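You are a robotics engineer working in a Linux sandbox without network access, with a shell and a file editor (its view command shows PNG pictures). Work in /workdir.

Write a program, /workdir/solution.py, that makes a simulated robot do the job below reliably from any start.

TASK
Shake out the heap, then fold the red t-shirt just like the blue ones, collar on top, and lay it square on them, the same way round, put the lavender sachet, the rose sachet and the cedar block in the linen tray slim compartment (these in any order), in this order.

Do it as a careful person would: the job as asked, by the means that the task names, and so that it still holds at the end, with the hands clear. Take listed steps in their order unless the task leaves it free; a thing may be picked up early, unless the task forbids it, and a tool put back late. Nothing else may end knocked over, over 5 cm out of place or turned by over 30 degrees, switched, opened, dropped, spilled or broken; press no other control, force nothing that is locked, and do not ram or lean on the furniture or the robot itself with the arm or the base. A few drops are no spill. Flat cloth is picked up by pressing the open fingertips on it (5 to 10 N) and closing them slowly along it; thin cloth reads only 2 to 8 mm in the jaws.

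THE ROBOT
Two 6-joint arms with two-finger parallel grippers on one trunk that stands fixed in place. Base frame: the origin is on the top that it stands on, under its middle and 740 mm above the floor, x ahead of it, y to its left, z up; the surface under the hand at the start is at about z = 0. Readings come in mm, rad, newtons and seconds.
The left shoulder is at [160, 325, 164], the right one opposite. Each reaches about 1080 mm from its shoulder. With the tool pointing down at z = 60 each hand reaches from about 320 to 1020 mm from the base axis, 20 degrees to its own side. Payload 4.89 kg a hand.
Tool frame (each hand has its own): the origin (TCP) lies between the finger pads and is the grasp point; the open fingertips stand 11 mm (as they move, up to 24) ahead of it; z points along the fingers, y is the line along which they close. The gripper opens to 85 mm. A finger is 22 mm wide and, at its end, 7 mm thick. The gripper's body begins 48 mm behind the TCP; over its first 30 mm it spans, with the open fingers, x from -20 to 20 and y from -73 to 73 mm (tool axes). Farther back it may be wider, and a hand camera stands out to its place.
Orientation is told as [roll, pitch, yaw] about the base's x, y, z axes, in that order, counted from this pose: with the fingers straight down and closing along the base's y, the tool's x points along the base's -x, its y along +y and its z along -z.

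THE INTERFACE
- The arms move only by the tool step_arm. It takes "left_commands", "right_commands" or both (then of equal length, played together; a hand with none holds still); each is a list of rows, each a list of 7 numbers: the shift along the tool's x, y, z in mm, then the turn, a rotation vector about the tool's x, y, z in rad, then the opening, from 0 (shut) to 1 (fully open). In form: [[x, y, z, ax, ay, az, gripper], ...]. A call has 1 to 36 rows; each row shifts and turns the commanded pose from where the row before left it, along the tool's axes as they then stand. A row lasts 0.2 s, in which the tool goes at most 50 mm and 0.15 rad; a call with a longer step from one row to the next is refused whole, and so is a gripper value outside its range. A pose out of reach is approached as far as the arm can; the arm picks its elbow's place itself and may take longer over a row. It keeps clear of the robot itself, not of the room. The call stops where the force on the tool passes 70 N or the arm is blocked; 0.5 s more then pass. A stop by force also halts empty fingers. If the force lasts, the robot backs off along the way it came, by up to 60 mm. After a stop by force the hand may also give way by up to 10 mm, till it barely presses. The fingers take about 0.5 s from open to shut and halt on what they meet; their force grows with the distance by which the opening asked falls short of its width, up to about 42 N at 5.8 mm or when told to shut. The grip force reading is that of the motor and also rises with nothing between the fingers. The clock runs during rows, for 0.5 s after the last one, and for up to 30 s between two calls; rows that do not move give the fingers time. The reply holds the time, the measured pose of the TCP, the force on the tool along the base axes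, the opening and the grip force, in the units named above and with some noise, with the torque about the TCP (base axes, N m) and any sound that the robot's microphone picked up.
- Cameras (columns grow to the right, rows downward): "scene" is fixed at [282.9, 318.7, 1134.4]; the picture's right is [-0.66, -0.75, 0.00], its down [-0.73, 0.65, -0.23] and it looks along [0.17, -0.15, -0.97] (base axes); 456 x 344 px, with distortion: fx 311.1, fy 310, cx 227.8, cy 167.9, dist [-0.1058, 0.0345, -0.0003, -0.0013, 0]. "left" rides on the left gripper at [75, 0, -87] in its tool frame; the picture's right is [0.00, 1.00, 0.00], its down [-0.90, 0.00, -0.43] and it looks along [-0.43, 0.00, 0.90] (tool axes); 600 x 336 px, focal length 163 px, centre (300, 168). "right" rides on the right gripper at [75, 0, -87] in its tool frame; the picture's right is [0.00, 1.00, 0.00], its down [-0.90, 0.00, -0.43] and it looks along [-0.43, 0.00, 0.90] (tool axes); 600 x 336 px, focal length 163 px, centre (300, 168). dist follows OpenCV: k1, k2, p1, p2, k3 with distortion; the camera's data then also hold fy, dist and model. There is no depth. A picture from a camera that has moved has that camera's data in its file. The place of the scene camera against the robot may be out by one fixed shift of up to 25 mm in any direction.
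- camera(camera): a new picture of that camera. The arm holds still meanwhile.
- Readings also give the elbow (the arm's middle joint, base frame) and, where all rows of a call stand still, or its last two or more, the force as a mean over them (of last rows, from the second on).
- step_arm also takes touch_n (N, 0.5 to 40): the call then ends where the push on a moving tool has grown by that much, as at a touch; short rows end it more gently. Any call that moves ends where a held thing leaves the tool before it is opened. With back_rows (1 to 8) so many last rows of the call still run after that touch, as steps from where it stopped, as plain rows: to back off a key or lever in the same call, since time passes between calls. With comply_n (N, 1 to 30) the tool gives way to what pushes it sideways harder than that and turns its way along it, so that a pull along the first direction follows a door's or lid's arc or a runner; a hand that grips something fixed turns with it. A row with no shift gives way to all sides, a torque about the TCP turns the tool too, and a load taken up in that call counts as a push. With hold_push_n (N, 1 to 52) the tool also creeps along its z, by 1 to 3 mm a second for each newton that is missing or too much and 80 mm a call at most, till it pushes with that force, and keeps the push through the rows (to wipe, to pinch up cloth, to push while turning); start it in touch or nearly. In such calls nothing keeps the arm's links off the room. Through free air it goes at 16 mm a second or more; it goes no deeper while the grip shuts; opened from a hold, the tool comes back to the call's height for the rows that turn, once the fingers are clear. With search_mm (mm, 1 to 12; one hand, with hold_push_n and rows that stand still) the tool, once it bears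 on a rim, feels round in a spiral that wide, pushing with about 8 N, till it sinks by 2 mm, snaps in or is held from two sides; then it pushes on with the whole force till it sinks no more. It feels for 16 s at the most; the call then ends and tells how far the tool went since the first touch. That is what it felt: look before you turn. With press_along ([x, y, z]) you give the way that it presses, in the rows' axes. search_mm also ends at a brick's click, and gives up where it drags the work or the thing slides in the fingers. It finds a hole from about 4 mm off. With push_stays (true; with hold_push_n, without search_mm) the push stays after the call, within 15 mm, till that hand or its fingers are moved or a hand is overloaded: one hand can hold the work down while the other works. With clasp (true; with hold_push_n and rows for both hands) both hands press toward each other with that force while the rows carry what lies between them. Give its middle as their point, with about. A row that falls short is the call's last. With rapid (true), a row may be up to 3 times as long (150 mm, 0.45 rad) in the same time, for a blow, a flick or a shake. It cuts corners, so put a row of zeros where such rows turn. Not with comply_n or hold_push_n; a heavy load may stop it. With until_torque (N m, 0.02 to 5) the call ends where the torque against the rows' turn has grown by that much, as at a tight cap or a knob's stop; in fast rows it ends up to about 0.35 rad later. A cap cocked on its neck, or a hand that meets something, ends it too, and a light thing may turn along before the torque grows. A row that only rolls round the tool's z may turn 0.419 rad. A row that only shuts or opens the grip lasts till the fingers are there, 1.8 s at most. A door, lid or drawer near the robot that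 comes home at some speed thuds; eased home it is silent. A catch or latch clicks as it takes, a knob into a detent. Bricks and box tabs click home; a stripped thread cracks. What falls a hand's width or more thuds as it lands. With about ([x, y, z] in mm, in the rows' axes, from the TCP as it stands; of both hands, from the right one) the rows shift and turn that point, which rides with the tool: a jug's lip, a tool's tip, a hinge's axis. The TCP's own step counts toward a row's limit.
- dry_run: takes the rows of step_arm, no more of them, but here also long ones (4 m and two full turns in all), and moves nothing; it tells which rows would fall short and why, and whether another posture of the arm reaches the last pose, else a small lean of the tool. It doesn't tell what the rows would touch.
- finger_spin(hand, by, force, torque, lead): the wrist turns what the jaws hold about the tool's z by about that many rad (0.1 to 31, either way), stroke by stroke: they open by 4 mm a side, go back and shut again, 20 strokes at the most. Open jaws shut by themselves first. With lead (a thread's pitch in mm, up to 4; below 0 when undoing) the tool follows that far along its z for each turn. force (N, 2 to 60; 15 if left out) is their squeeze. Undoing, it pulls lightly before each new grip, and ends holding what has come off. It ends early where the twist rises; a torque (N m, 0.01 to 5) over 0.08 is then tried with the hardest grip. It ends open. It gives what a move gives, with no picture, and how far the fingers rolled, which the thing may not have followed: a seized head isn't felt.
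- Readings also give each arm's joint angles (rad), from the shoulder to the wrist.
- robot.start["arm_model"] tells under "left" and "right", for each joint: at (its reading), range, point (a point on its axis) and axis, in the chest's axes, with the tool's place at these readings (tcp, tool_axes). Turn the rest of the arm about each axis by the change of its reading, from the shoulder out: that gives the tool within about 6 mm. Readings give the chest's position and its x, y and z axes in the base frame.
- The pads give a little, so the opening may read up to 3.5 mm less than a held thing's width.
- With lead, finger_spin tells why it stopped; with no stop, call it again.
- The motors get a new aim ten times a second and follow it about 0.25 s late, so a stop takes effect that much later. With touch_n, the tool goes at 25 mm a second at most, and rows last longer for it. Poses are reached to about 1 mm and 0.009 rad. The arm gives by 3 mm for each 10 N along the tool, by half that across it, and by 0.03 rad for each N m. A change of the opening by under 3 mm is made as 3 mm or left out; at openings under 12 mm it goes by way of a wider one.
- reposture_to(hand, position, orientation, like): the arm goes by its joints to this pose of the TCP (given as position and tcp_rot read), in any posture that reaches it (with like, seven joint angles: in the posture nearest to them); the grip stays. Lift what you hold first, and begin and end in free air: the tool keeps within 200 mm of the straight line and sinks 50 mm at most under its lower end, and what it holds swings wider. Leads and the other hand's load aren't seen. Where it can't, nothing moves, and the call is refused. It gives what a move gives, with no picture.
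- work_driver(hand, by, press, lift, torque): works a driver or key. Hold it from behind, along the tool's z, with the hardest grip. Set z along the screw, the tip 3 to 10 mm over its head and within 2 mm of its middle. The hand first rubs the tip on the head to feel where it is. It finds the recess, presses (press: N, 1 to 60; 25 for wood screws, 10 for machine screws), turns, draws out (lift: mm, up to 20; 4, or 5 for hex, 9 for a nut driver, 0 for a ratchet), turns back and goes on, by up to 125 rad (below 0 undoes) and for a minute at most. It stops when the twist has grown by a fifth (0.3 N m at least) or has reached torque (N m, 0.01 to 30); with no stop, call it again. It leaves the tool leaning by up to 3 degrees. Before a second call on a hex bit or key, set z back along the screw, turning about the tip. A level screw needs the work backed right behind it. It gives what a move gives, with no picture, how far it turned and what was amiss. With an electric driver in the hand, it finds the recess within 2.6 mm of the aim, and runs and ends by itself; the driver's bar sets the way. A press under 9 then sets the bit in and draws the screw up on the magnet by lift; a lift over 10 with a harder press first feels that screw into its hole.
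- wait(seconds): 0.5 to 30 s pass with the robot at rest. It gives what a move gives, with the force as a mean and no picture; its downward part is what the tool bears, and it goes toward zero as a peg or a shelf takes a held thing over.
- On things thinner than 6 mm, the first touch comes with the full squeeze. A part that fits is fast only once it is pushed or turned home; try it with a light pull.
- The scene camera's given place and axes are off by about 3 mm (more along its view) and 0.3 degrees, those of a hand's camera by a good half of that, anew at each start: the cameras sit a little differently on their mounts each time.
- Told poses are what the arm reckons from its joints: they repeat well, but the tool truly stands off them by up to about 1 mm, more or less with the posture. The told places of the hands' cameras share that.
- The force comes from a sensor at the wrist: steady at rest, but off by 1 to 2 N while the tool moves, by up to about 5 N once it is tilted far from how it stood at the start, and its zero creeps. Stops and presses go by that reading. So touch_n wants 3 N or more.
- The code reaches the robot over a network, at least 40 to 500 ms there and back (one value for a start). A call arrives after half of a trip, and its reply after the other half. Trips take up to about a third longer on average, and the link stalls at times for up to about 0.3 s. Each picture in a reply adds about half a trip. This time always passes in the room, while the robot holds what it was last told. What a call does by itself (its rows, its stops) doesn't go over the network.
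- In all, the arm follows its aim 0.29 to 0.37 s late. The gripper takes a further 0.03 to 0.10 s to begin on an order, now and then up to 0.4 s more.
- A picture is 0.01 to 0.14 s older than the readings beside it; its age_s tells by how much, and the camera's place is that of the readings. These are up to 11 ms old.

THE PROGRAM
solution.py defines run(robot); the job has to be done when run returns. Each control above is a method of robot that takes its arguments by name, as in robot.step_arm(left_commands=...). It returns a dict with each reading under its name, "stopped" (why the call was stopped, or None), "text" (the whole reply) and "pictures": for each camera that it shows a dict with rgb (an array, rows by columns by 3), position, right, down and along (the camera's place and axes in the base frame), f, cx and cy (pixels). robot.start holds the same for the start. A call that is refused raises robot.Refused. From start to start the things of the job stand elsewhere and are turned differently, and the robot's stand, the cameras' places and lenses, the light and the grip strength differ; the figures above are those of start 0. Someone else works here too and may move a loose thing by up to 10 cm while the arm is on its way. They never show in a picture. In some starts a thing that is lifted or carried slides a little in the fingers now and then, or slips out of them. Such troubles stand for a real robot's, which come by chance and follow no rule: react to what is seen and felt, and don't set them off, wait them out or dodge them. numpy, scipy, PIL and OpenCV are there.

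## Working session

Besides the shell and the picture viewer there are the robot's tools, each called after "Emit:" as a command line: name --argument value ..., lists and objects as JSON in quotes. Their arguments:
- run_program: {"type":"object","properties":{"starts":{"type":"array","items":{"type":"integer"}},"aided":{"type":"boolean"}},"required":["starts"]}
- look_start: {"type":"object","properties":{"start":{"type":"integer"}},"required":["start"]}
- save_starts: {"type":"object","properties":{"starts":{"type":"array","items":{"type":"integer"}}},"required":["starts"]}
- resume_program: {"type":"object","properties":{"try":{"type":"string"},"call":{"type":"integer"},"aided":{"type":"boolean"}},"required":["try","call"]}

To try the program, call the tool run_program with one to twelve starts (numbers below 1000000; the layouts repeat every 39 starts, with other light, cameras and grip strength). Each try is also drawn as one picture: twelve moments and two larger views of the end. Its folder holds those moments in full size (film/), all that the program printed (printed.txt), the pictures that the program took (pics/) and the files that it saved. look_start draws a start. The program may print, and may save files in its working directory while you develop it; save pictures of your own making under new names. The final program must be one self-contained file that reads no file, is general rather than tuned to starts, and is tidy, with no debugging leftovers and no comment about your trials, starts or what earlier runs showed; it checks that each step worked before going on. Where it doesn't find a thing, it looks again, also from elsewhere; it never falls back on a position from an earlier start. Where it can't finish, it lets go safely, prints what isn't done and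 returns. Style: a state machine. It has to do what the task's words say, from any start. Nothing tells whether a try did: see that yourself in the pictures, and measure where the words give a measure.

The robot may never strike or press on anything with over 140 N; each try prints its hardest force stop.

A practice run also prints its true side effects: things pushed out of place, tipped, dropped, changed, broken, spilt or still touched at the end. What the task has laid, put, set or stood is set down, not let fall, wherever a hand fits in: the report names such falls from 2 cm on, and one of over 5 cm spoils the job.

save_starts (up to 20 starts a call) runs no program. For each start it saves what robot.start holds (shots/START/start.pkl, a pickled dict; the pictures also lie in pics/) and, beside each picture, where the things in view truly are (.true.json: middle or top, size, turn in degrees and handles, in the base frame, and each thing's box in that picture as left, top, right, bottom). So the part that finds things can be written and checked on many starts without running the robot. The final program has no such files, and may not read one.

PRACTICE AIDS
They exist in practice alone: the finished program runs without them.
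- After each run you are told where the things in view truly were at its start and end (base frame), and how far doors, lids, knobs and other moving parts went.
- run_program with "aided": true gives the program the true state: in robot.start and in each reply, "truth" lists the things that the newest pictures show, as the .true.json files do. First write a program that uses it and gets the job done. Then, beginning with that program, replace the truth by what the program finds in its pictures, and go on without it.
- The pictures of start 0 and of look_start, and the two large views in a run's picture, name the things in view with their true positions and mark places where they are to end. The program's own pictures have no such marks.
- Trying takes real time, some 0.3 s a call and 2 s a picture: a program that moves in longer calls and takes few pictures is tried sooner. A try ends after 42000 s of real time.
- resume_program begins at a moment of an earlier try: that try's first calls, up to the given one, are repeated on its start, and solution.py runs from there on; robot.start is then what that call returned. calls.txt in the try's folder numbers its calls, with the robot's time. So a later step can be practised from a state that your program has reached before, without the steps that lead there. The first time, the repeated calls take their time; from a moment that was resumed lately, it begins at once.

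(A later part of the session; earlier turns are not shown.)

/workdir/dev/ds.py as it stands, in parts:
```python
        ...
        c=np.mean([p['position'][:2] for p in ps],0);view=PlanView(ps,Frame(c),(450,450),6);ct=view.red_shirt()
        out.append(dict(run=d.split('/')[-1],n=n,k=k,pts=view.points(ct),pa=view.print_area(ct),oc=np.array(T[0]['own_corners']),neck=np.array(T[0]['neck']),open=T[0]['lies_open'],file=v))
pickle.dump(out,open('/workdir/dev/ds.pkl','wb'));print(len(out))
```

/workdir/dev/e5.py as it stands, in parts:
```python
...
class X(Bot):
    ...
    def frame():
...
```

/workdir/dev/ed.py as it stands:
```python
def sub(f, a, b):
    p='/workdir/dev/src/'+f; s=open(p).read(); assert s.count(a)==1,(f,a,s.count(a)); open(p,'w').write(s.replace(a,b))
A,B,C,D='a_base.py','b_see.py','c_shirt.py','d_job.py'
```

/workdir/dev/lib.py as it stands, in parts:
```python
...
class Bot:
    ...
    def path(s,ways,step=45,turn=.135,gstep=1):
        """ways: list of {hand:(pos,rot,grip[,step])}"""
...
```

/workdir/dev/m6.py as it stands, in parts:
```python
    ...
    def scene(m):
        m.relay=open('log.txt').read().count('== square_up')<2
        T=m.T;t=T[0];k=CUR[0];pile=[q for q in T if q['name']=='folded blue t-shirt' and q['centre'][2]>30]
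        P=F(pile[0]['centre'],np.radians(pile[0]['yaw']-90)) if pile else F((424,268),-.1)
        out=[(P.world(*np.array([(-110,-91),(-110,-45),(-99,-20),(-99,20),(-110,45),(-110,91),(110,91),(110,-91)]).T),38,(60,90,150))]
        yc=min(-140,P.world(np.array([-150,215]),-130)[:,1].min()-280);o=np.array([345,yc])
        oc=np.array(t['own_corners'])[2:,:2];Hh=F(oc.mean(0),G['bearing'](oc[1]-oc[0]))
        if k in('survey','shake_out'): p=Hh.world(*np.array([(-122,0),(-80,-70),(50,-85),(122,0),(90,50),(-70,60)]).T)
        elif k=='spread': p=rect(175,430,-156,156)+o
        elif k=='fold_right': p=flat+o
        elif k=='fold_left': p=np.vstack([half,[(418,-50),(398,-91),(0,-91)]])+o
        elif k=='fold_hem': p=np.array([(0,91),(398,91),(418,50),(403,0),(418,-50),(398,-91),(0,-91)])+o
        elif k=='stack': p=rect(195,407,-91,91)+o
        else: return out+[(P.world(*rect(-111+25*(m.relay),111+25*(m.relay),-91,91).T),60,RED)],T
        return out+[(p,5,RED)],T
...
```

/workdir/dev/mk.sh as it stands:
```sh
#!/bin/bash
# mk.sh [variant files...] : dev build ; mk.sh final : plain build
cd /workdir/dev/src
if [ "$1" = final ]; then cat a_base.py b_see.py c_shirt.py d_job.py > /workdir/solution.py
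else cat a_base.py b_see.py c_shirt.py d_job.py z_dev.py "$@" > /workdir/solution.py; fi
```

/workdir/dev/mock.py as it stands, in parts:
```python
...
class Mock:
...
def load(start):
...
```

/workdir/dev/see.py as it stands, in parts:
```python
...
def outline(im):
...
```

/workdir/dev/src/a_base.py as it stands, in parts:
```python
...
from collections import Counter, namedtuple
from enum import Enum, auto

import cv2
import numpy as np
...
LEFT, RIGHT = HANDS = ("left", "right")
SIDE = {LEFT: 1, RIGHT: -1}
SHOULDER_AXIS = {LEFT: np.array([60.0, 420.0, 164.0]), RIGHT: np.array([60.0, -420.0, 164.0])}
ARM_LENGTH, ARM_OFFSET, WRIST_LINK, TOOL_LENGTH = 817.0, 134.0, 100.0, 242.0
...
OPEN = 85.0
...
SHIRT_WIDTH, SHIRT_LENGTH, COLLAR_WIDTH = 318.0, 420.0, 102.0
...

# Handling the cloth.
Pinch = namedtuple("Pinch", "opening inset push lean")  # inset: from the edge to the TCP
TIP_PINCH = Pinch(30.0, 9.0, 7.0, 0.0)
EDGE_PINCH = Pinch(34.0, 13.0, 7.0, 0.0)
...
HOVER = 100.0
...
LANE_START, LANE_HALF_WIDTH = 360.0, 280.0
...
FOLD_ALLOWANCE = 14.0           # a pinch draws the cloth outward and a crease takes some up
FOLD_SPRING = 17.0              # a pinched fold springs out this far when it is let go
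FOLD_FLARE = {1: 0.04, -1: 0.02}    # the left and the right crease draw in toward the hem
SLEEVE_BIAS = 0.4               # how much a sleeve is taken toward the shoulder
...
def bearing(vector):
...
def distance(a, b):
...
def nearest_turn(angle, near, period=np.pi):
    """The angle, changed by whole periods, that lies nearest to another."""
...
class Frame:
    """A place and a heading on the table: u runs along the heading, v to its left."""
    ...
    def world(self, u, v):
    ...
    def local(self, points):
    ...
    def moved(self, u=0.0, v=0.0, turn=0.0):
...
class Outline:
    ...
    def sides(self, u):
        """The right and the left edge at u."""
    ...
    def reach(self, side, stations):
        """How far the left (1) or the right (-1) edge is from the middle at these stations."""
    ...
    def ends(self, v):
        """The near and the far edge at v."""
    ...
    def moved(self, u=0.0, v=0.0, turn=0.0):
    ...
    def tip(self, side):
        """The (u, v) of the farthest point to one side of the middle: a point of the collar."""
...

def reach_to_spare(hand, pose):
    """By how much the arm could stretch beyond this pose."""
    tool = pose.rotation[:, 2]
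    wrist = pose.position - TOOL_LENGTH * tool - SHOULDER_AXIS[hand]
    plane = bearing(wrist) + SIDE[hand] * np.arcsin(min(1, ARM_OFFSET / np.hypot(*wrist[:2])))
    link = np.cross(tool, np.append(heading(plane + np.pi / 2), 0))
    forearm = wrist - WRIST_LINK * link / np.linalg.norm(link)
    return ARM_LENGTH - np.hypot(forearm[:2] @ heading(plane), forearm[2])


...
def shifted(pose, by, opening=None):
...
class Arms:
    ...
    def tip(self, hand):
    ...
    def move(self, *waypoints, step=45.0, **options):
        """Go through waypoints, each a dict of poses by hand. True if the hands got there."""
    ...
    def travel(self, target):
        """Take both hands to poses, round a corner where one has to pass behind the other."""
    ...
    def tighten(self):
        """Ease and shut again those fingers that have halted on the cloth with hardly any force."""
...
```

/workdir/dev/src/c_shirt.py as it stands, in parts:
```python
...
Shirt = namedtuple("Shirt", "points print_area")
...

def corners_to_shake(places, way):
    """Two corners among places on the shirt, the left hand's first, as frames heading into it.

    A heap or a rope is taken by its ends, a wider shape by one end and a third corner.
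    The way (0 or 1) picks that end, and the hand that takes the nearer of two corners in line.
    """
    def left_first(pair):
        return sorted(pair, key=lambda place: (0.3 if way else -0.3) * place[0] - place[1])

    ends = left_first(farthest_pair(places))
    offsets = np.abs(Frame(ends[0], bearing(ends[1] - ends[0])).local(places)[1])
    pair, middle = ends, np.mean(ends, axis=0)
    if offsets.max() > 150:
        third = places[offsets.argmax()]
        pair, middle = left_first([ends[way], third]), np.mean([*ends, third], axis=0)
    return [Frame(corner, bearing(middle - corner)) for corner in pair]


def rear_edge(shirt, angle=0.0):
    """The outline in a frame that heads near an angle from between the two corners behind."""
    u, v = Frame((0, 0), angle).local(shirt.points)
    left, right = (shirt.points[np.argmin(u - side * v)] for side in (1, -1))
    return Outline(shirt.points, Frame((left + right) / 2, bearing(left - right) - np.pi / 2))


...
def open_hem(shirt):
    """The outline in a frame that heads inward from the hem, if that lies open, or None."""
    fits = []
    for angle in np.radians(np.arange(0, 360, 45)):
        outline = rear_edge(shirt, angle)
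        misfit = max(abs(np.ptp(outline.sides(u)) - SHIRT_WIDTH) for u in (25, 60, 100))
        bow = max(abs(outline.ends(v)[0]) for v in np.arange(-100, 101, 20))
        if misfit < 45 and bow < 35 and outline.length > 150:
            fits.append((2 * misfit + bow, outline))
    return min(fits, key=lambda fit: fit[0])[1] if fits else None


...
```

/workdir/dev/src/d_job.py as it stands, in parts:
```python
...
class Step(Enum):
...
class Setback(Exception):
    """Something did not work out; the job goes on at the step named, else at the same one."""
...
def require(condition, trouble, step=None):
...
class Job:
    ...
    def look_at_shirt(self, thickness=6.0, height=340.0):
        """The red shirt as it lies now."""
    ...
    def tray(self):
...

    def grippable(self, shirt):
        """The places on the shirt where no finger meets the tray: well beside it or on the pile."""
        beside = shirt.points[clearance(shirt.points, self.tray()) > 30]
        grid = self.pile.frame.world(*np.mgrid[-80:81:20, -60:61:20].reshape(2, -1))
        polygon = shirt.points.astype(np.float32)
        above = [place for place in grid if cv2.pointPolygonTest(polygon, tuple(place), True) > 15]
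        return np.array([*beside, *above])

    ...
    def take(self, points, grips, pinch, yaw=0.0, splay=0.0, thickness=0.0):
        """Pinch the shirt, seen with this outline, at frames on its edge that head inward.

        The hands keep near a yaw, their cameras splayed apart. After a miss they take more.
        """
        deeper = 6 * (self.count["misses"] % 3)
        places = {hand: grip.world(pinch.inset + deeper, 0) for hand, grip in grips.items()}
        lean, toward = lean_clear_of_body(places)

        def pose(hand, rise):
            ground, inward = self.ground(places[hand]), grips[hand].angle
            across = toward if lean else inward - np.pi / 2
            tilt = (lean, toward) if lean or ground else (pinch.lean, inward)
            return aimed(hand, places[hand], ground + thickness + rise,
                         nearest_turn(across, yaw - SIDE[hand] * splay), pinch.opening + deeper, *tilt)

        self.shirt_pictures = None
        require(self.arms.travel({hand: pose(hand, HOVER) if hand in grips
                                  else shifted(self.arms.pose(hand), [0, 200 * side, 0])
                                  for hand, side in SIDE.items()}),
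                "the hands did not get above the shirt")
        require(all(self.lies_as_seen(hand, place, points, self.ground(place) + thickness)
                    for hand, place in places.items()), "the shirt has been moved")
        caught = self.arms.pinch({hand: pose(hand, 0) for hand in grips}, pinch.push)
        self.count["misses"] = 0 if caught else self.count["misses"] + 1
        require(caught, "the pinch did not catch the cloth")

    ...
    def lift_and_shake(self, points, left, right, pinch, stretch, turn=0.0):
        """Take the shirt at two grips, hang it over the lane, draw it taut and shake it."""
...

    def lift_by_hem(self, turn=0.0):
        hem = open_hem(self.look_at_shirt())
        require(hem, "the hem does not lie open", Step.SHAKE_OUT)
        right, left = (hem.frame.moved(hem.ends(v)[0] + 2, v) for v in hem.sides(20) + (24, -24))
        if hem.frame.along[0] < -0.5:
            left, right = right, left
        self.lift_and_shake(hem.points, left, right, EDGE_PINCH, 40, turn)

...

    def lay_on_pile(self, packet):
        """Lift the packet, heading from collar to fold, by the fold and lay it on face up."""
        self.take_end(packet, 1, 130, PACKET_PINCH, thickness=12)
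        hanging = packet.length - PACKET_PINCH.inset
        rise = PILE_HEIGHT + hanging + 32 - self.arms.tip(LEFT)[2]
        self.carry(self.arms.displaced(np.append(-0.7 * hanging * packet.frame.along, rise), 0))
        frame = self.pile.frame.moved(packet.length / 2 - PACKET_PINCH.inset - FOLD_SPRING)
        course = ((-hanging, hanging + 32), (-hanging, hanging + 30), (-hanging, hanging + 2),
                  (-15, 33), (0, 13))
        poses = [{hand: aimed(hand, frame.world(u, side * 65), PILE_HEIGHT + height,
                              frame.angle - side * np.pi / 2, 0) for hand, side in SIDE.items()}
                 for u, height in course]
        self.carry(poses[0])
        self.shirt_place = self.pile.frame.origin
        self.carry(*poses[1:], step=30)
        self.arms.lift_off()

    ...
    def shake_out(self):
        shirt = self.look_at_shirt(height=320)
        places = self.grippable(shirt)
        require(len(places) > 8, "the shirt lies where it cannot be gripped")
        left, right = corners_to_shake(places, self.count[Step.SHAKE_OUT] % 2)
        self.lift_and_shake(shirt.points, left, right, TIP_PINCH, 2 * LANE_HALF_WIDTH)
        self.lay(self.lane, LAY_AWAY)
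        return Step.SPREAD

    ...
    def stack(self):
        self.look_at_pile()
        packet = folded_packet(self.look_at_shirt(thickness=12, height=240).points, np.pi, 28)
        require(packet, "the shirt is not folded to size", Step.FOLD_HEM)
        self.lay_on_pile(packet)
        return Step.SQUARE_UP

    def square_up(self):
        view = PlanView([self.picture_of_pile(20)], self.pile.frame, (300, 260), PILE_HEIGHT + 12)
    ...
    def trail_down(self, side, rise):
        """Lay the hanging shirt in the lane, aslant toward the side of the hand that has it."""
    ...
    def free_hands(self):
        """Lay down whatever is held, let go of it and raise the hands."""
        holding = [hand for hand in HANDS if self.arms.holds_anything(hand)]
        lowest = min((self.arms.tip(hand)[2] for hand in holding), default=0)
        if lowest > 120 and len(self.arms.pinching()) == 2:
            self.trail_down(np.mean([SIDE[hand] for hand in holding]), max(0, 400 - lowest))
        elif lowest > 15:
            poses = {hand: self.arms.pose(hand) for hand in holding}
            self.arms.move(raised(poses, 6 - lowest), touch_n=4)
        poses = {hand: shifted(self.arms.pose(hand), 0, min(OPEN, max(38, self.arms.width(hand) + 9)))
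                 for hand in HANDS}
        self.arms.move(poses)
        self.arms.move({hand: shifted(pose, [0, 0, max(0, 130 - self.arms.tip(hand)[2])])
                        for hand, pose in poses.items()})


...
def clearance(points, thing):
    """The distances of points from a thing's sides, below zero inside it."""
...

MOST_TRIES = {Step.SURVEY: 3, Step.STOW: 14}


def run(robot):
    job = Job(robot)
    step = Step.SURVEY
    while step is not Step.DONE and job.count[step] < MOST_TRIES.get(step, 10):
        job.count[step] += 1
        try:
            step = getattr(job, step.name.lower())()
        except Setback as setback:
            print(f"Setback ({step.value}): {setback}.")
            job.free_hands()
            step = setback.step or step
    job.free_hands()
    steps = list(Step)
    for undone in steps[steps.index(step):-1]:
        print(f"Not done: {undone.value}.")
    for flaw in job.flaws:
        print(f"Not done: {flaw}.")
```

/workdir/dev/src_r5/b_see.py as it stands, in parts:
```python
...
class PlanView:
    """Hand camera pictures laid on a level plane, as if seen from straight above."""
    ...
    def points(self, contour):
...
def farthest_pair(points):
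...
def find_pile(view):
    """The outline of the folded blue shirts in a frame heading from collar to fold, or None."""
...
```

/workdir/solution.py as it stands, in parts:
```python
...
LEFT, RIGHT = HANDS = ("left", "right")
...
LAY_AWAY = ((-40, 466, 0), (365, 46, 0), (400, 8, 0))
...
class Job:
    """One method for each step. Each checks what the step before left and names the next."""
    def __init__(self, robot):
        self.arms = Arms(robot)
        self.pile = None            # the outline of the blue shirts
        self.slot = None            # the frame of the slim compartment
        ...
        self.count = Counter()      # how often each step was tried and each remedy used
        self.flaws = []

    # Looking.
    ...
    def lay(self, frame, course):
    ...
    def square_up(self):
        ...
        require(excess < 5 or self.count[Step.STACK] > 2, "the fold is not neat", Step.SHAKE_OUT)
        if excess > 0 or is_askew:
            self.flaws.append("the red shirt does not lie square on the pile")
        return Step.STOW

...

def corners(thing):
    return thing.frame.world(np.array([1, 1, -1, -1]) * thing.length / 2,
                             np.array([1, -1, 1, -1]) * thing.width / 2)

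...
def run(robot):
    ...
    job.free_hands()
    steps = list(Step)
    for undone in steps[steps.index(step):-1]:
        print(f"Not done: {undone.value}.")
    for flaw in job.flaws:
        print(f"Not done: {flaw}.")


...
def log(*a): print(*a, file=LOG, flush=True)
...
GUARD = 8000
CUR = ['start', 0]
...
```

```bash
cd /workdir; cat > /tmp/e.py <<'EOF'
import sys; sys.path.insert(0,'/workdir/dev')
from ed import *
s=open('/workdir/dev/src/'+C).read(); i=s.index('def corners_to_shake'); j=s.index('def rear_edge')
sub(C,s[i:j],'''def corners_to_shake(points, places, rank):
    """Two corners among places on an outline, the left hand's first, as frames heading into it.

    A heap is taken by its ends. A wider shape is taken by the sleeves, which are told by the
    notches of the armpits beside them. A rank above 0 gives a pair that is less good.
    """
    middle, hull = points.mean(axis=0), cv2.convexHull(points.astype(np.float32))
    notches = np.array([cv2.pointPolygonTest(hull, tuple(point), True) for point in points])
    radii = np.linalg.norm(places - middle, axis=1)
    corners = list(farthest_pair(places))
    for place, radius in zip(places, radii):
        if (radius >= radii[np.linalg.norm(places - place, axis=1) < 60].max()
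                and all(distance(place, corner) > 60 for corner in corners)):
            corners.append(place)

    def merit(pair):
        armpits = sum(notches[np.linalg.norm(points - corner, axis=1) < 125].max() for corner in pair)
        return min(distance(*pair), 350), armpits + 0.03 * distance(*pair)

    pairs = sorted(combinations(corners, 2), key=merit, reverse=True)
    return [Frame(corner, bearing(middle - corner))
            for corner in sorted(pairs[rank % len(pairs)], key=bearing, reverse=True)]


''')
sub(A,'from enum import Enum, auto\n','from enum import Enum\nfrom itertools import combinations\n')
sub(C,'''        misfit = max(abs(np.ptp(outline.sides(u)) - SHIRT_WIDTH) for u in (25, 60, 100))
''','''        misfit = np.abs([outline.reach(side, (25, 60, 100)) - SHIRT_WIDTH / 2 for side in (1, -1)]).max()
''')
sub(C,'if misfit < 45 and bow < 35','if misfit < 39 and bow < 30')
sub(A,'''FOLD_SPRING = 17.0              # a pinched fold springs out this far when it is let go
''','''FOLD_SPRING = 22.0              # a fold pinched on the table springs out this far when let go
PILE_FOLD_SPRING = 9.0          # and one pinched on the pile
''')
sub(D,'def lay_on_pile(self, packet):','def lay_on_pile(self, packet, spring):')
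sub(D,'PACKET_PINCH.inset - FOLD_SPRING)','PACKET_PINCH.inset - spring)')
sub(D,'''        self.lay_on_pile(packet)
        return Step.SQUARE_UP

    def square''','''        self.lay_on_pile(packet, FOLD_SPRING)
        return Step.SQUARE_UP

    def square''')
sub(D,'            self.lay_on_pile(packet)\n','            self.lay_on_pile(packet, PILE_FOLD_SPRING)\n')
s=open('/workdir/dev/src/'+D).read(); i=s.index('    def grippable'); j=s.index('    # Handling the cloth.')
sub(D,s[i:j],'')
sub(D,'''        require(self.arms.travel({hand: pose(hand, HOVER) if hand in grips
                                  else shifted(self.arms.pose(hand), [0, 200 * side, 0])
                                  for hand, side in SIDE.items()}),
                "the hands did not get above the shirt")
''','''        if not self.arms.travel({hand: pose(hand, HOVER) if hand in grips
                                 else shifted(self.arms.pose(hand), [0, 200 * side, 0])
                                 for hand, side in SIDE.items()}):
            self.count["misses"] += 3
            raise Setback("the hands did not get above the shirt")
''')
sub(D,'''    def lift_by_hem(self''','''    def drag_off_tray(self, points):
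        """Pinch the shirt with one hand, beside the tray or on the pile, and trail it into the lane."""
        u, v = np.mgrid[-400:400:12, -400:400:12].reshape(2, -1)
        grid, polygon = self.pile.frame.world(u, v), points.astype(np.float32)
        is_safe = (clearance(grid, self.tray()) > 45) | (np.abs(u) < 75) & (np.abs(v) < 55)
        places = [place for place in grid[is_safe]
                  if cv2.pointPolygonTest(polygon, tuple(place), True) > 15]
        require(places, "the shirt lies where it cannot be gripped")
        places.sort(key=lambda place: -clearance(place, self.tray()))
        place = places[4 * self.count["misses"] % len(places)]
        self.take(points, {LEFT: Frame(place, bearing(points.mean(axis=0) - place))}, EDGE_PINCH)
        self.arms.tighten()
        self.trail_down(1, 300)
        self.free_hands()

    def lift_by_hem(self''')
sub(D,'''        shirt = self.look_at_shirt(height=320)
        places = self.grippable(shirt)
        require(len(places) > 8, "the shirt lies where it cannot be gripped")
        left, right = corners_to_shake(places, self.count[Step.SHAKE_OUT] % 2)
        self.lift_and_shake(shirt.points, left, right, TIP_PINCH, 2 * LANE_HALF_WIDTH)
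''','''        points = self.look_at_shirt(height=320).points
        is_clear = clearance(points, self.tray()) > 30
        if is_clear.mean() < 0.7:
            self.drag_off_tray(points)
            return Step.SHAKE_OUT
        left, right = corners_to_shake(points, points[is_clear], self.count["misses"] // 3)
        self.lift_and_shake(points, left, right, TIP_PINCH, 2 * LANE_HALF_WIDTH)
''')
sub(D,'''        self.arms.move({hand: shifted(pose, [0, 0, max(0, 130 - self.arms.tip(hand)[2])])
                        for hand, pose in poses.items()})
''','''        poses = {hand: shifted(pose, [0, 0, max(0, 130 - self.arms.tip(hand)[2])])
                 for hand, pose in poses.items()}
        self.arms.move(poses, {hand: shifted(pose, 0, OPEN) for hand, pose in poses.items()})
''')
sub(D,'''MOST_TRIES = {Step.SURVEY: 3, Step.STOW: 14}
''','''MOST_TRIES = 16                 # of any one step
''')
sub(D,'MOST_TRIES.get(step, 10)','MOST_TRIES')
EOF
python3 /tmp/e.py
cat > dev/r6.py <<'EOF'
import sys;sys.path.insert(0,'/workdir/dev');from r2 import *
from collections import Counter
DS=pickle.load(open('/workdir/dev/ds.pkl','rb'))
O={};exec(''.join(open('/workdir/dev/src_r5/'+f).read() for f in('a_base.py','b_see.py','c_shirt.py')),O)
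out=[]
for e in DS:
    if e['k']=='shake_out' and e['n']==4:
        d='/workdir/runs/'+e['run'];ps=[pickle.load(open(f,'rb')) for f in sorted(glob.glob(d+'/p0[12]_*'))]
        pile=find_pile(PlanView([p['pic'] for p in ps],Frame((600,100)),(520,800),38,3.0));tray=pile.frame.moved(171+41-180);u,v=tray.local(e['pts']);cl=np.maximum(abs(u)-180,abs(v)-130)
        pl=e['pts'][cl>30];a=corners_to_shake(e['pts'],pl,0);b=O['corners_to_shake'](pl,1)
        out.append('%s:%d/%.2f/%d/%d'%(e['run'][9:],cl.min(),(cl>30).mean(),max(distance(x.origin,y.origin) for x,y in zip(a,b)),max(abs(np.degrees(nearest_turn(x.angle-y.angle,0))) for x,y in zip(a,b))))
print(*out)
c=Counter();T=[]
for k,e in enumerate(E):
    lab=lambda p:(lambda d:'hhSSn'[d.argmin()] if d.min()<75 else '-')(np.linalg.norm(np.vstack([e['oc'],e['neck']])[:,:2]-p,axis=1))
    g=corners_to_shake(e['pts'],e['pts'],0);t=''.join(sorted(lab(f.origin) for f in g));c[t]+=1
    h=open_hem(Shirt(e['pts'],0));T.append(f"{k}{t}{'H' if h else ''}")
print(c,*T)
print('normal hems missed',[e['run'] for e in DS if e['k']=='spread' and e['n']==8 and not open_hem(Shirt(e['pts'],0))])
print('hem frames moved',[ (e['run'],round(distance(open_hem(Shirt(e['pts'],0)).frame.origin,O['open_hem'](Shirt(e['pts'],0)).frame.origin))) for e in DS if e['k']=='spread' and e['n']==8 and open_hem(Shirt(e['pts'],0)) and distance(open_hem(Shirt(e['pts'],0)).frame.origin,O['open_hem'](Shirt(e['pts'],0)).frame.origin)>3])
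EOF
python3 dev/r6.py
```

```text
78:75/1.00/0/2 79:180/1.00/0/3 80:35/1.00/0/4 81:65/1.00/0/3 82:127/1.00/0/2 83:28/0.99/0/4 84:87/1.00/0/4 85:46/1.00/0/4 86:119/1.00/0/4 87:150/1.00/0/3 88:104/1.00/0/6 89:136/1.00/0/3 100:157/1.00/0/4 101:36/1.00/0/4 90:-6/0.79/0/9 91:21/0.96/0/0 92:56/1.00/0/4 93:71/1.00/0/3 94:86/1.00/0/2 95:89/1.00/0/4 96:153/1.00/0/4 97:89/1.00/0/5 98:107/1.00/0/4 99:53/1.00/0/4 102:68/1.00/0/3 103:134/1.00/0/3 104:153/1.00/0/7 105:53/1.00/0/3 106:87/1.00/0/3 107:4/0.87/0/4 108:104/1.00/0/4 109:157/1.00/0/4 110:59/1.00/0/4 111:180/1.00/0/3 114:16/0.90/0/0 129:-4/0.81/0/8 112:38/1.00/0/2 113:194/1.00/0/5 115:35/1.00/0/5 116:130/1.00/0/3 117:75/1.00/0/2 118:185/1.00/0/4 119:40/1.00/0/4 120:62/1.00/0/3 121:131/1.00/0/3 122:30/1.00/0/4 123:89/1.00/0/4 150:180/1.00/0/4
Counter({'SS': 32, 'Sh': 11, '-h': 6, 'hn': 5, '-S': 3, '-n': 1, '--': 1}) 0Sh 1SS 2hn 3ShH 4SSH 5SS 6SSH 7hn 8hnH 9ShH 10SSH 11SSH 12SS 13SS 14SSH 15-h 16-h 17-h 18SS 19SS 20SS 21SSH 22SSH 23SS 24SS 25SSH 26Sh 27SS 28SS 29SSH 30SSH 31-S 32Sh 33SS 34SSH 35ShH 36ShH 37ShH 38-hH 39-h 40-nH 41SS 42SS 43SSH 44Sh 45ShH 46-h 47-- 48hn 49-S 50-SH 51SSH 52Sh 53hn 54SS 55SSH 56SS 57SSH 58SSH
normal hems missed []
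hem frames moved []
```

```bash
cd /workdir; python3 dev/r4.py | cut -c1-110; cat > dev/m8.py <<'EOF'
import sys;sys.path.insert(0,'/workdir/dev');from mock import *
rect=lambda a,b,c,d:np.array([(a,c),(b,c),(b,d),(a,d)],float)
for st in map(int,sys.argv[1:]):
    G=load(st);F=G['Frame'];shape=[None,54]
    m=Mock(st,lambda m:([(shape[0],shape[1],(170,70,70))],m.T));j=G['Job'](m)
    p=[q for q in m.T if q['name']=='folded blue t-shirt' and q['centre'][2]>30];P=F(p[0]['centre'],np.radians(p[0]['yaw']-90)) if p else F((424,268),-.1)
    j.pile=G['Outline'](rect(-9,9,-9,9),P);ly=min(-140,P.world(np.array([-150,215]),-130)[:,1].min()-280);j.lane=F((360,ly))
    def rep(name,f):
        n=len(m.trace)
        try:r=f()
        except G['Setback'] as e:r=e
        T=m.trace[n:];sp=lambda q:G['reach_to_spare'](q[0],G['Pose'](q[1],q[2],0));w=min(T,key=sp)
        def j6(q):
            d=(q[1]-242*q[2][:,2]-G['SHOULDER_AXIS'][q[0]])[:2];th=np.arctan2(d[1],d[0])+G['SIDE'][q[0]]*np.arcsin(min(1,134/np.hypot(*d)));return abs(G['nearest_turn'](np.arctan2(q[2][1,1],q[2][0,1])-np.pi/2-th,0,2*np.pi))
        rad=min(np.hypot(*(q[1]-242*q[2][:,2]-G['SHOULDER_AXIS'][q[0]])[:2]) for q in T)
        print(st,name,r,'spare',round(sp(w)),w[0],w[1].round(),'j6 %.0f'%np.degrees(max(map(j6,T))),'wrist r',round(rad),'end',[j.arms.tip(h).round().tolist() for h in('left','right')])
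    for nm,r,z in(('pile',rect(-110,110,-95,95),54),('near',rect(-250,-30,-95,95),40),('right',rect(-110,110,-230,-40),30)):
        shape[:]=P.world(*r.T),z;j.shirt_place=shape[0].mean(0);j.shirt_pictures=None;rep(nm,j.shake_out)
    t=m.T[0];oc=np.array(t['own_corners'])[2:,:2];Hh=F(oc.mean(0),G['bearing'](oc[1]-oc[0]));shape[:]=Hh.world(*np.array([(-122,0),(-80,-70),(50,-85),(122,0),(90,50),(-70,60)]).T),5
    j.shirt_place=shape[0].mean(0);j.shirt_pictures=None;j.arms.travel({'left':G['aimed']('left',(480,300),439,0,85),'right':G['aimed']('right',(410,-100),439,0,85)});rep('heap',j.shake_out)
EOF
cat > dev/src/x_none.py <<'EOF'
EOF
dev/mk.sh x_none.py; python3 dev/m8.py 3 33 6 30 12
```

```text
3 True [-23, -31, -48, -45] mid [5, 8, 9, 16] bow 23 len 360 A 98
4 True [-8, -14, -20, -28] mid [3, 6, 8, 9] bow 11 len 336 A 97
6 True [-8, -2, 0, 2] mid [-3, -7, -7, -7] bow 7 len 277 A 91
8 True [-25, -24, -51, -76] mid [-15, -11, 3, 14] bow 3 len 423 A 84
9 True [-24, -22, -22, -25] mid [2, 4, 7, 9] bow 5 len 424 A 107
10 True [-2, -2, -6, -18] mid [1, -1, -4, -4] bow 22 len 340 A 98
11 True [-12, -18, -25, -14] mid [2, 1, -2, 5] bow 10 len 414 A 126
14 True [-43, -31, -20, -11] mid [7, 14, 19, 24] bow 9 len 429 A 124
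21 True [-62, -59, -48, -41] mid [-3, -3, -3, -5] bow 3 len 419 A 129
22 True [-10, -8, -10, -8] mid [0, -2, -4, -4] bow 12 len 383 A 123
25 True [-2, 4, 4, 4] mid [4, 5, 5, 5] bow 8 len 306 A 103
29 True [-23, -20, -17, -17] mid [1, 2, 1, -3] bow 13 len 402 A 119
30 True [-10, -16, -18, -26] mid [-1, -3, -3, 0] bow 18 len 331 A 102
34 True [-13, -15, -23, 51] mid [2, 7, 11, 55] bow 19 len 387 A 118
35 True [-4, -4, -8, -18] mid [3, 4, 3, 5] bow 7 len 423 A 116
36 True [-12, -9, -12, -16] mid [-2, -3, -4, -6] bow 11 len 405 A 109
37 True [-8, -12, -16, -18] mid [4, 3, 3, 1] bow 6 len 426 A 116
38 True [-6, -8, -10, -14] mid [-1, -3, -7, -12] bow 5 len 380 A 108
40 False [8, -3, -7, -11] mid [-5, 3, 11, 18] bow 22 len 289 A 74
43 False [18, 8, -16, -34] mid [4, 11, 26, 28] bow 26 len 409 A 91
45 True [-39, -45, -58, -78] mid [-3, -4, -10, -22] bow 16 len 436 A 101
50 True [-40, -38, -40, -52] mid [1, -2, -7, -14] bow 14 len 334 A 85
51 True [-18, -16, -12, -8] mid [3, 3, 5, 4] bow 14 len 306 A 89
55 True [-59, -54, -54, -37] mid [9, 6, 6, -4] bow 15 len 418 A 129
57 True [-17, -16, -16, -20] mid [-4, 2, 13, 22] bow 26 len 433 A 121
58 True [-10, -6, -2, -2] mid [3, 0, -4, -7] bow 17 len 412 A 127
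41 W [-24 -18 -10 -86] [ 0  5  7 29] mid [  9  17  31 115] bow 24 len 232 A 54
3 pile Step.SHAKE_OUT spare 13 right [421. 440. 330.] j6 142 wrist r 325 end [[761.0, -38.0, 141.0], [867.0, -231.0, 130.0]]
3 near Step.SHAKE_OUT spare 10 right [339. 450. 330.] j6 153 wrist r 240 end [[761.0, -38.0, 141.0], [867.0, -231.0, 130.0]]
3 right Step.SHAKE_OUT spare 14 left [ 373. -246.  490.] j6 128 wrist r 300 end [[761.0, -38.0, 141.0], [867.0, -231.0, 130.0]]
3 heap Step.SPREAD spare 81 left [805.  70. 109.] j6 112 wrist r 269 end [[805.0, 70.0, 98.0], [805.0, -350.0, 98.0]]
33 pile Step.SHAKE_OUT spare 9 right [586. 341. 330.] j6 130 wrist r 421 end [[761.0, -38.0, 141.0], [867.0, -231.0, 130.0]]
33 near Step.SHAKE_OUT spare 14 left [ 373. -246.  490.] j6 133 wrist r 313 end [[761.0, -38.0, 141.0], [867.0, -231.0, 130.0]]
33 right Step.SHAKE_OUT spare 14 left [ 373. -246.  490.] j6 119 wrist r 421 end [[761.0, -38.0, 141.0], [867.0, -231.0, 130.0]]
33 heap Step.SPREAD spare 81 left [805.  70. 109.] j6 73 wrist r 269 end [[805.0, 70.0, 98.0], [805.0, -350.0, 98.0]]
6 pile Step.SHAKE_OUT spare 14 left [ 373. -246.  490.] j6 133 wrist r 421 end [[761.0, -38.0, 141.0], [867.0, -231.0, 130.0]]
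6 near Step.SHAKE_OUT spare 14 left [ 373. -246.  490.] j6 125 wrist r 356 end [[761.0, -38.0, 141.0], [867.0, -231.0, 130.0]]
6 right Step.SHAKE_OUT spare 14 left [ 373. -246.  490.] j6 120 wrist r 421 end [[761.0, -38.0, 141.0], [867.0, -231.0, 130.0]]
6 heap Step.SPREAD spare 81 left [805.  70. 109.] j6 65 wrist r 269 end [[805.0, 70.0, 98.0], [805.0, -350.0, 98.0]]
30 pile Step.SHAKE_OUT spare 14 left [ 373. -278.  489.] j6 133 wrist r 314 end [[761.0, -72.0, 141.0], [867.0, -265.0, 130.0]]
30 near Step.SHAKE_OUT spare 14 left [ 373. -278.  489.] j6 111 wrist r 252 end [[761.0, -72.0, 141.0], [867.0, -265.0, 130.0]]
30 right Step.SHAKE_OUT spare 14 left [ 373. -278.  489.] j6 124 wrist r 360 end [[761.0, -72.0, 141.0], [867.0, -265.0, 130.0]]
30 heap Step.SPREAD spare 66 left [805.  36. 109.] j6 82 wrist r 263 end [[805.0, 36.0, 98.0], [805.0, -384.0, 98.0]]
12 pile Step.SHAKE_OUT spare 14 left [ 373. -246.  490.] j6 138 wrist r 331 end [[761.0, -38.0, 141.0], [867.0, -231.0, 130.0]]
12 near Step.SHAKE_OUT spare 14 left [ 373. -246.  490.] j6 121 wrist r 267 end [[761.0, -38.0, 141.0], [867.0, -231.0, 130.0]]
12 right Step.SHAKE_OUT spare 14 left [ 373. -246.  490.] j6 126 wrist r 407 end [[761.0, -38.0, 141.0], [867.0, -231.0, 130.0]]
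12 heap Step.SPREAD spare 79 left [805.  66. 109.] j6 70 wrist r 270 end [[805.0, 66.0, 98.0], [805.0, -346.0, 98.0]]
```

```bash
cd /workdir; cat > /tmp/e.py <<'EOF'
import sys; sys.path.insert(0,'/workdir/dev')
from ed import *
sub(D,'''        if not self.arms.travel({hand: pose(hand, HOVER) if hand in grips
                                 else shifted(self.arms.pose(hand), [0, 200 * side, 0])
                                 for hand, side in SIDE.items()}):
            self.count["misses"] += 3
            raise Setback("the hands did not get above the shirt")
''','''        require(self.arms.travel({hand: pose(hand, HOVER) if hand in grips
                                  else shifted(self.arms.pose(hand), [0, 200 * side, 0])
                                  for hand, side in SIDE.items()}),
                "the hands did not get above the shirt")
''')
sub(D,'def drag_off_tray(self, points):','def drag_off_tray(self, points, rank):')
sub(D,'places[4 * self.count["misses"] % len(places)]','places[12 * rank % len(places)]')
sub(D,'''        if is_clear.mean() < 0.7:
            self.drag_off_tray(points)
            return Step.SHAKE_OUT
        left, right = corners_to_shake(points, points[is_clear], self.count["misses"] // 3)
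        self.lift_and_shake(points, left, right, TIP_PINCH, 2 * LANE_HALF_WIDTH)
        self.lay(self.lane, LAY_AWAY)
        return Step.SPREAD
''','''        is_on_tray = is_clear.mean() < 0.7
        rank = self.count["lifts in vain"] // 3
        self.count["lifts in vain"] += 1
        if is_on_tray:
            self.drag_off_tray(points, rank)
        else:
            left, right = corners_to_shake(points, points[is_clear], rank)
            self.lift_and_shake(points, left, right, TIP_PINCH, 2 * LANE_HALF_WIDTH)
            self.lay(self.lane, LAY_AWAY)
        self.count["lifts in vain"] = 0
        return Step.SHAKE_OUT if is_on_tray else Step.SPREAD
''')
sub(D,'''        self.flaws = []
''','''        self.is_square = False      # whether the shirt was seen to lie neatly on the pile
''')
sub(D,'''        if excess > 0 or is_askew:
            self.flaws.append("the red shirt does not lie square on the pile")
''','''        self.is_square = excess <= 0 and not is_askew
''')
sub(D,'''    steps = list(Step)
    for undone in steps[steps.index(step):-1]:
        print(f"Not done: {undone.value}.")
    for flaw in job.flaws:
        print(f"Not done: {flaw}.")
''','''    for part in job.parts_left(step):
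        print(f"Not done: {part}.")
''')
sub(D,'''

def corners(thing):''','''
    def parts_left(self, step):
        """The parts of the job that are not done if it ends at this step."""
        ahead = list(Step)[list(Step).index(step):]
        parts = [("shake out the heap", Step.SHAKE_OUT in ahead),
                 ("fold the red shirt", Step.FOLD_HEM in ahead),
                 ("lay the red shirt square on the blue ones", not self.is_square)]
        return ([part for part, is_left in parts if is_left]
                + [f"put the {name} in the slim compartment" for name in self.things_left])


def corners(thing):''')
EOF
python3 /tmp/e.py
cat > dev/src/x_r7.py <<'EOF'
VAR = {
 159: dict(redo=1), 160: dict(drop=('stack', 1, HANDS), stop=1), 161: dict(drop=('stack', 0, [RIGHT]), stop=1),
 162: dict(drop=('shake_out', 1, HANDS), stop=1), 163: dict(drop=('spread', 1, HANDS), stop=1), 164: dict(drop=('spread', 0, HANDS), stop=1),
 165: dict(drop=('spread', 1, [LEFT]), stop=1), 166: dict(drop=('spread', 0, [RIGHT]), stop=1),
 167: dict(rank=1, stop=1), 168: dict(rank=2, stop=1), 170: dict(rank=3, stop=1), 169: dict(fold=('fold_hem', [LEFT])),
}.get(SID, {})
log(VAR); GUARD = 10000
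def open_hands(arms, hands):
    log('   FORCED SLIP', hands)
    for by, o in ((0, 30), ([0, 0, 25], 30), (0, 0)): arms.move({h: shifted(arms.pose(h), by, o) for h in hands})
_carry = Job.carry; NC = Counter()
def carry(self, *w, **o):
    _carry(self, *w, **o); NC[CUR[0]] += 1
    if VAR.get('drop', (0, 0))[:2] == (CUR[0], NC[CUR[0]] - 1):
        open_hands(self.arms, VAR.pop('drop')[2]); raise Setback('forced slip')
Job.carry = carry
_to = Job.turn_over
def turn_over(self, *a, **k):
    if VAR.get('fold', (0,))[0] == CUR[0]: open_hands(self.arms, VAR.pop('fold')[1])
    _to(self, *a, **k)
Job.turn_over = turn_over
_co2 = collar_offset
def collar_offset(o):
    e = _co2(o); return 50 if VAR.pop('redo', 0) else e
_cts = corners_to_shake
def corners_to_shake(a, b, rank): return _cts(a, b, VAR.pop('rank', rank))
_fs = Job.fold_side
def fold_side(self, *a):
    if list(VAR) == ['stop']: log('FLAT AND FACE DOWN'); raise Out
    _fs(self, *a)
Job.fold_side = fold_side
EOF
dev/mk.sh x_none.py; python3 dev/m8.py 3 | cut -c1-100; python3 dev/m6.py 37 | tail -6; dev/mk.sh x_r7.py; python3 -c "import ast;ast.parse(open('solution.py').read())"
```

```text
3 pile Step.SHAKE_OUT spare 13 right [421. 440. 330.] j6 142 wrist r 325 end [[761.0, -38.0, 141.0],
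3 near Step.SHAKE_OUT spare 10 right [339. 450. 330.] j6 153 wrist r 240 end [[761.0, -38.0, 141.0],
3 right Step.SHAKE_OUT spare 14 left [ 373. -246.  490.] j6 128 wrist r 300 end [[761.0, -38.0, 141.
3 heap Step.SPREAD spare 81 left [805.  70. 109.] j6 112 wrist r 269 end [[805.0, 70.0, 98.0], [805.
Not done: put the lavender sachet in the slim compartment.
Not done: put the rose sachet in the slim compartment.
Not done: put the cedar block in the slim compartment.
37 150 8 right [606. 385.  84.] 120 lowest [760.  70.  32.] []
```

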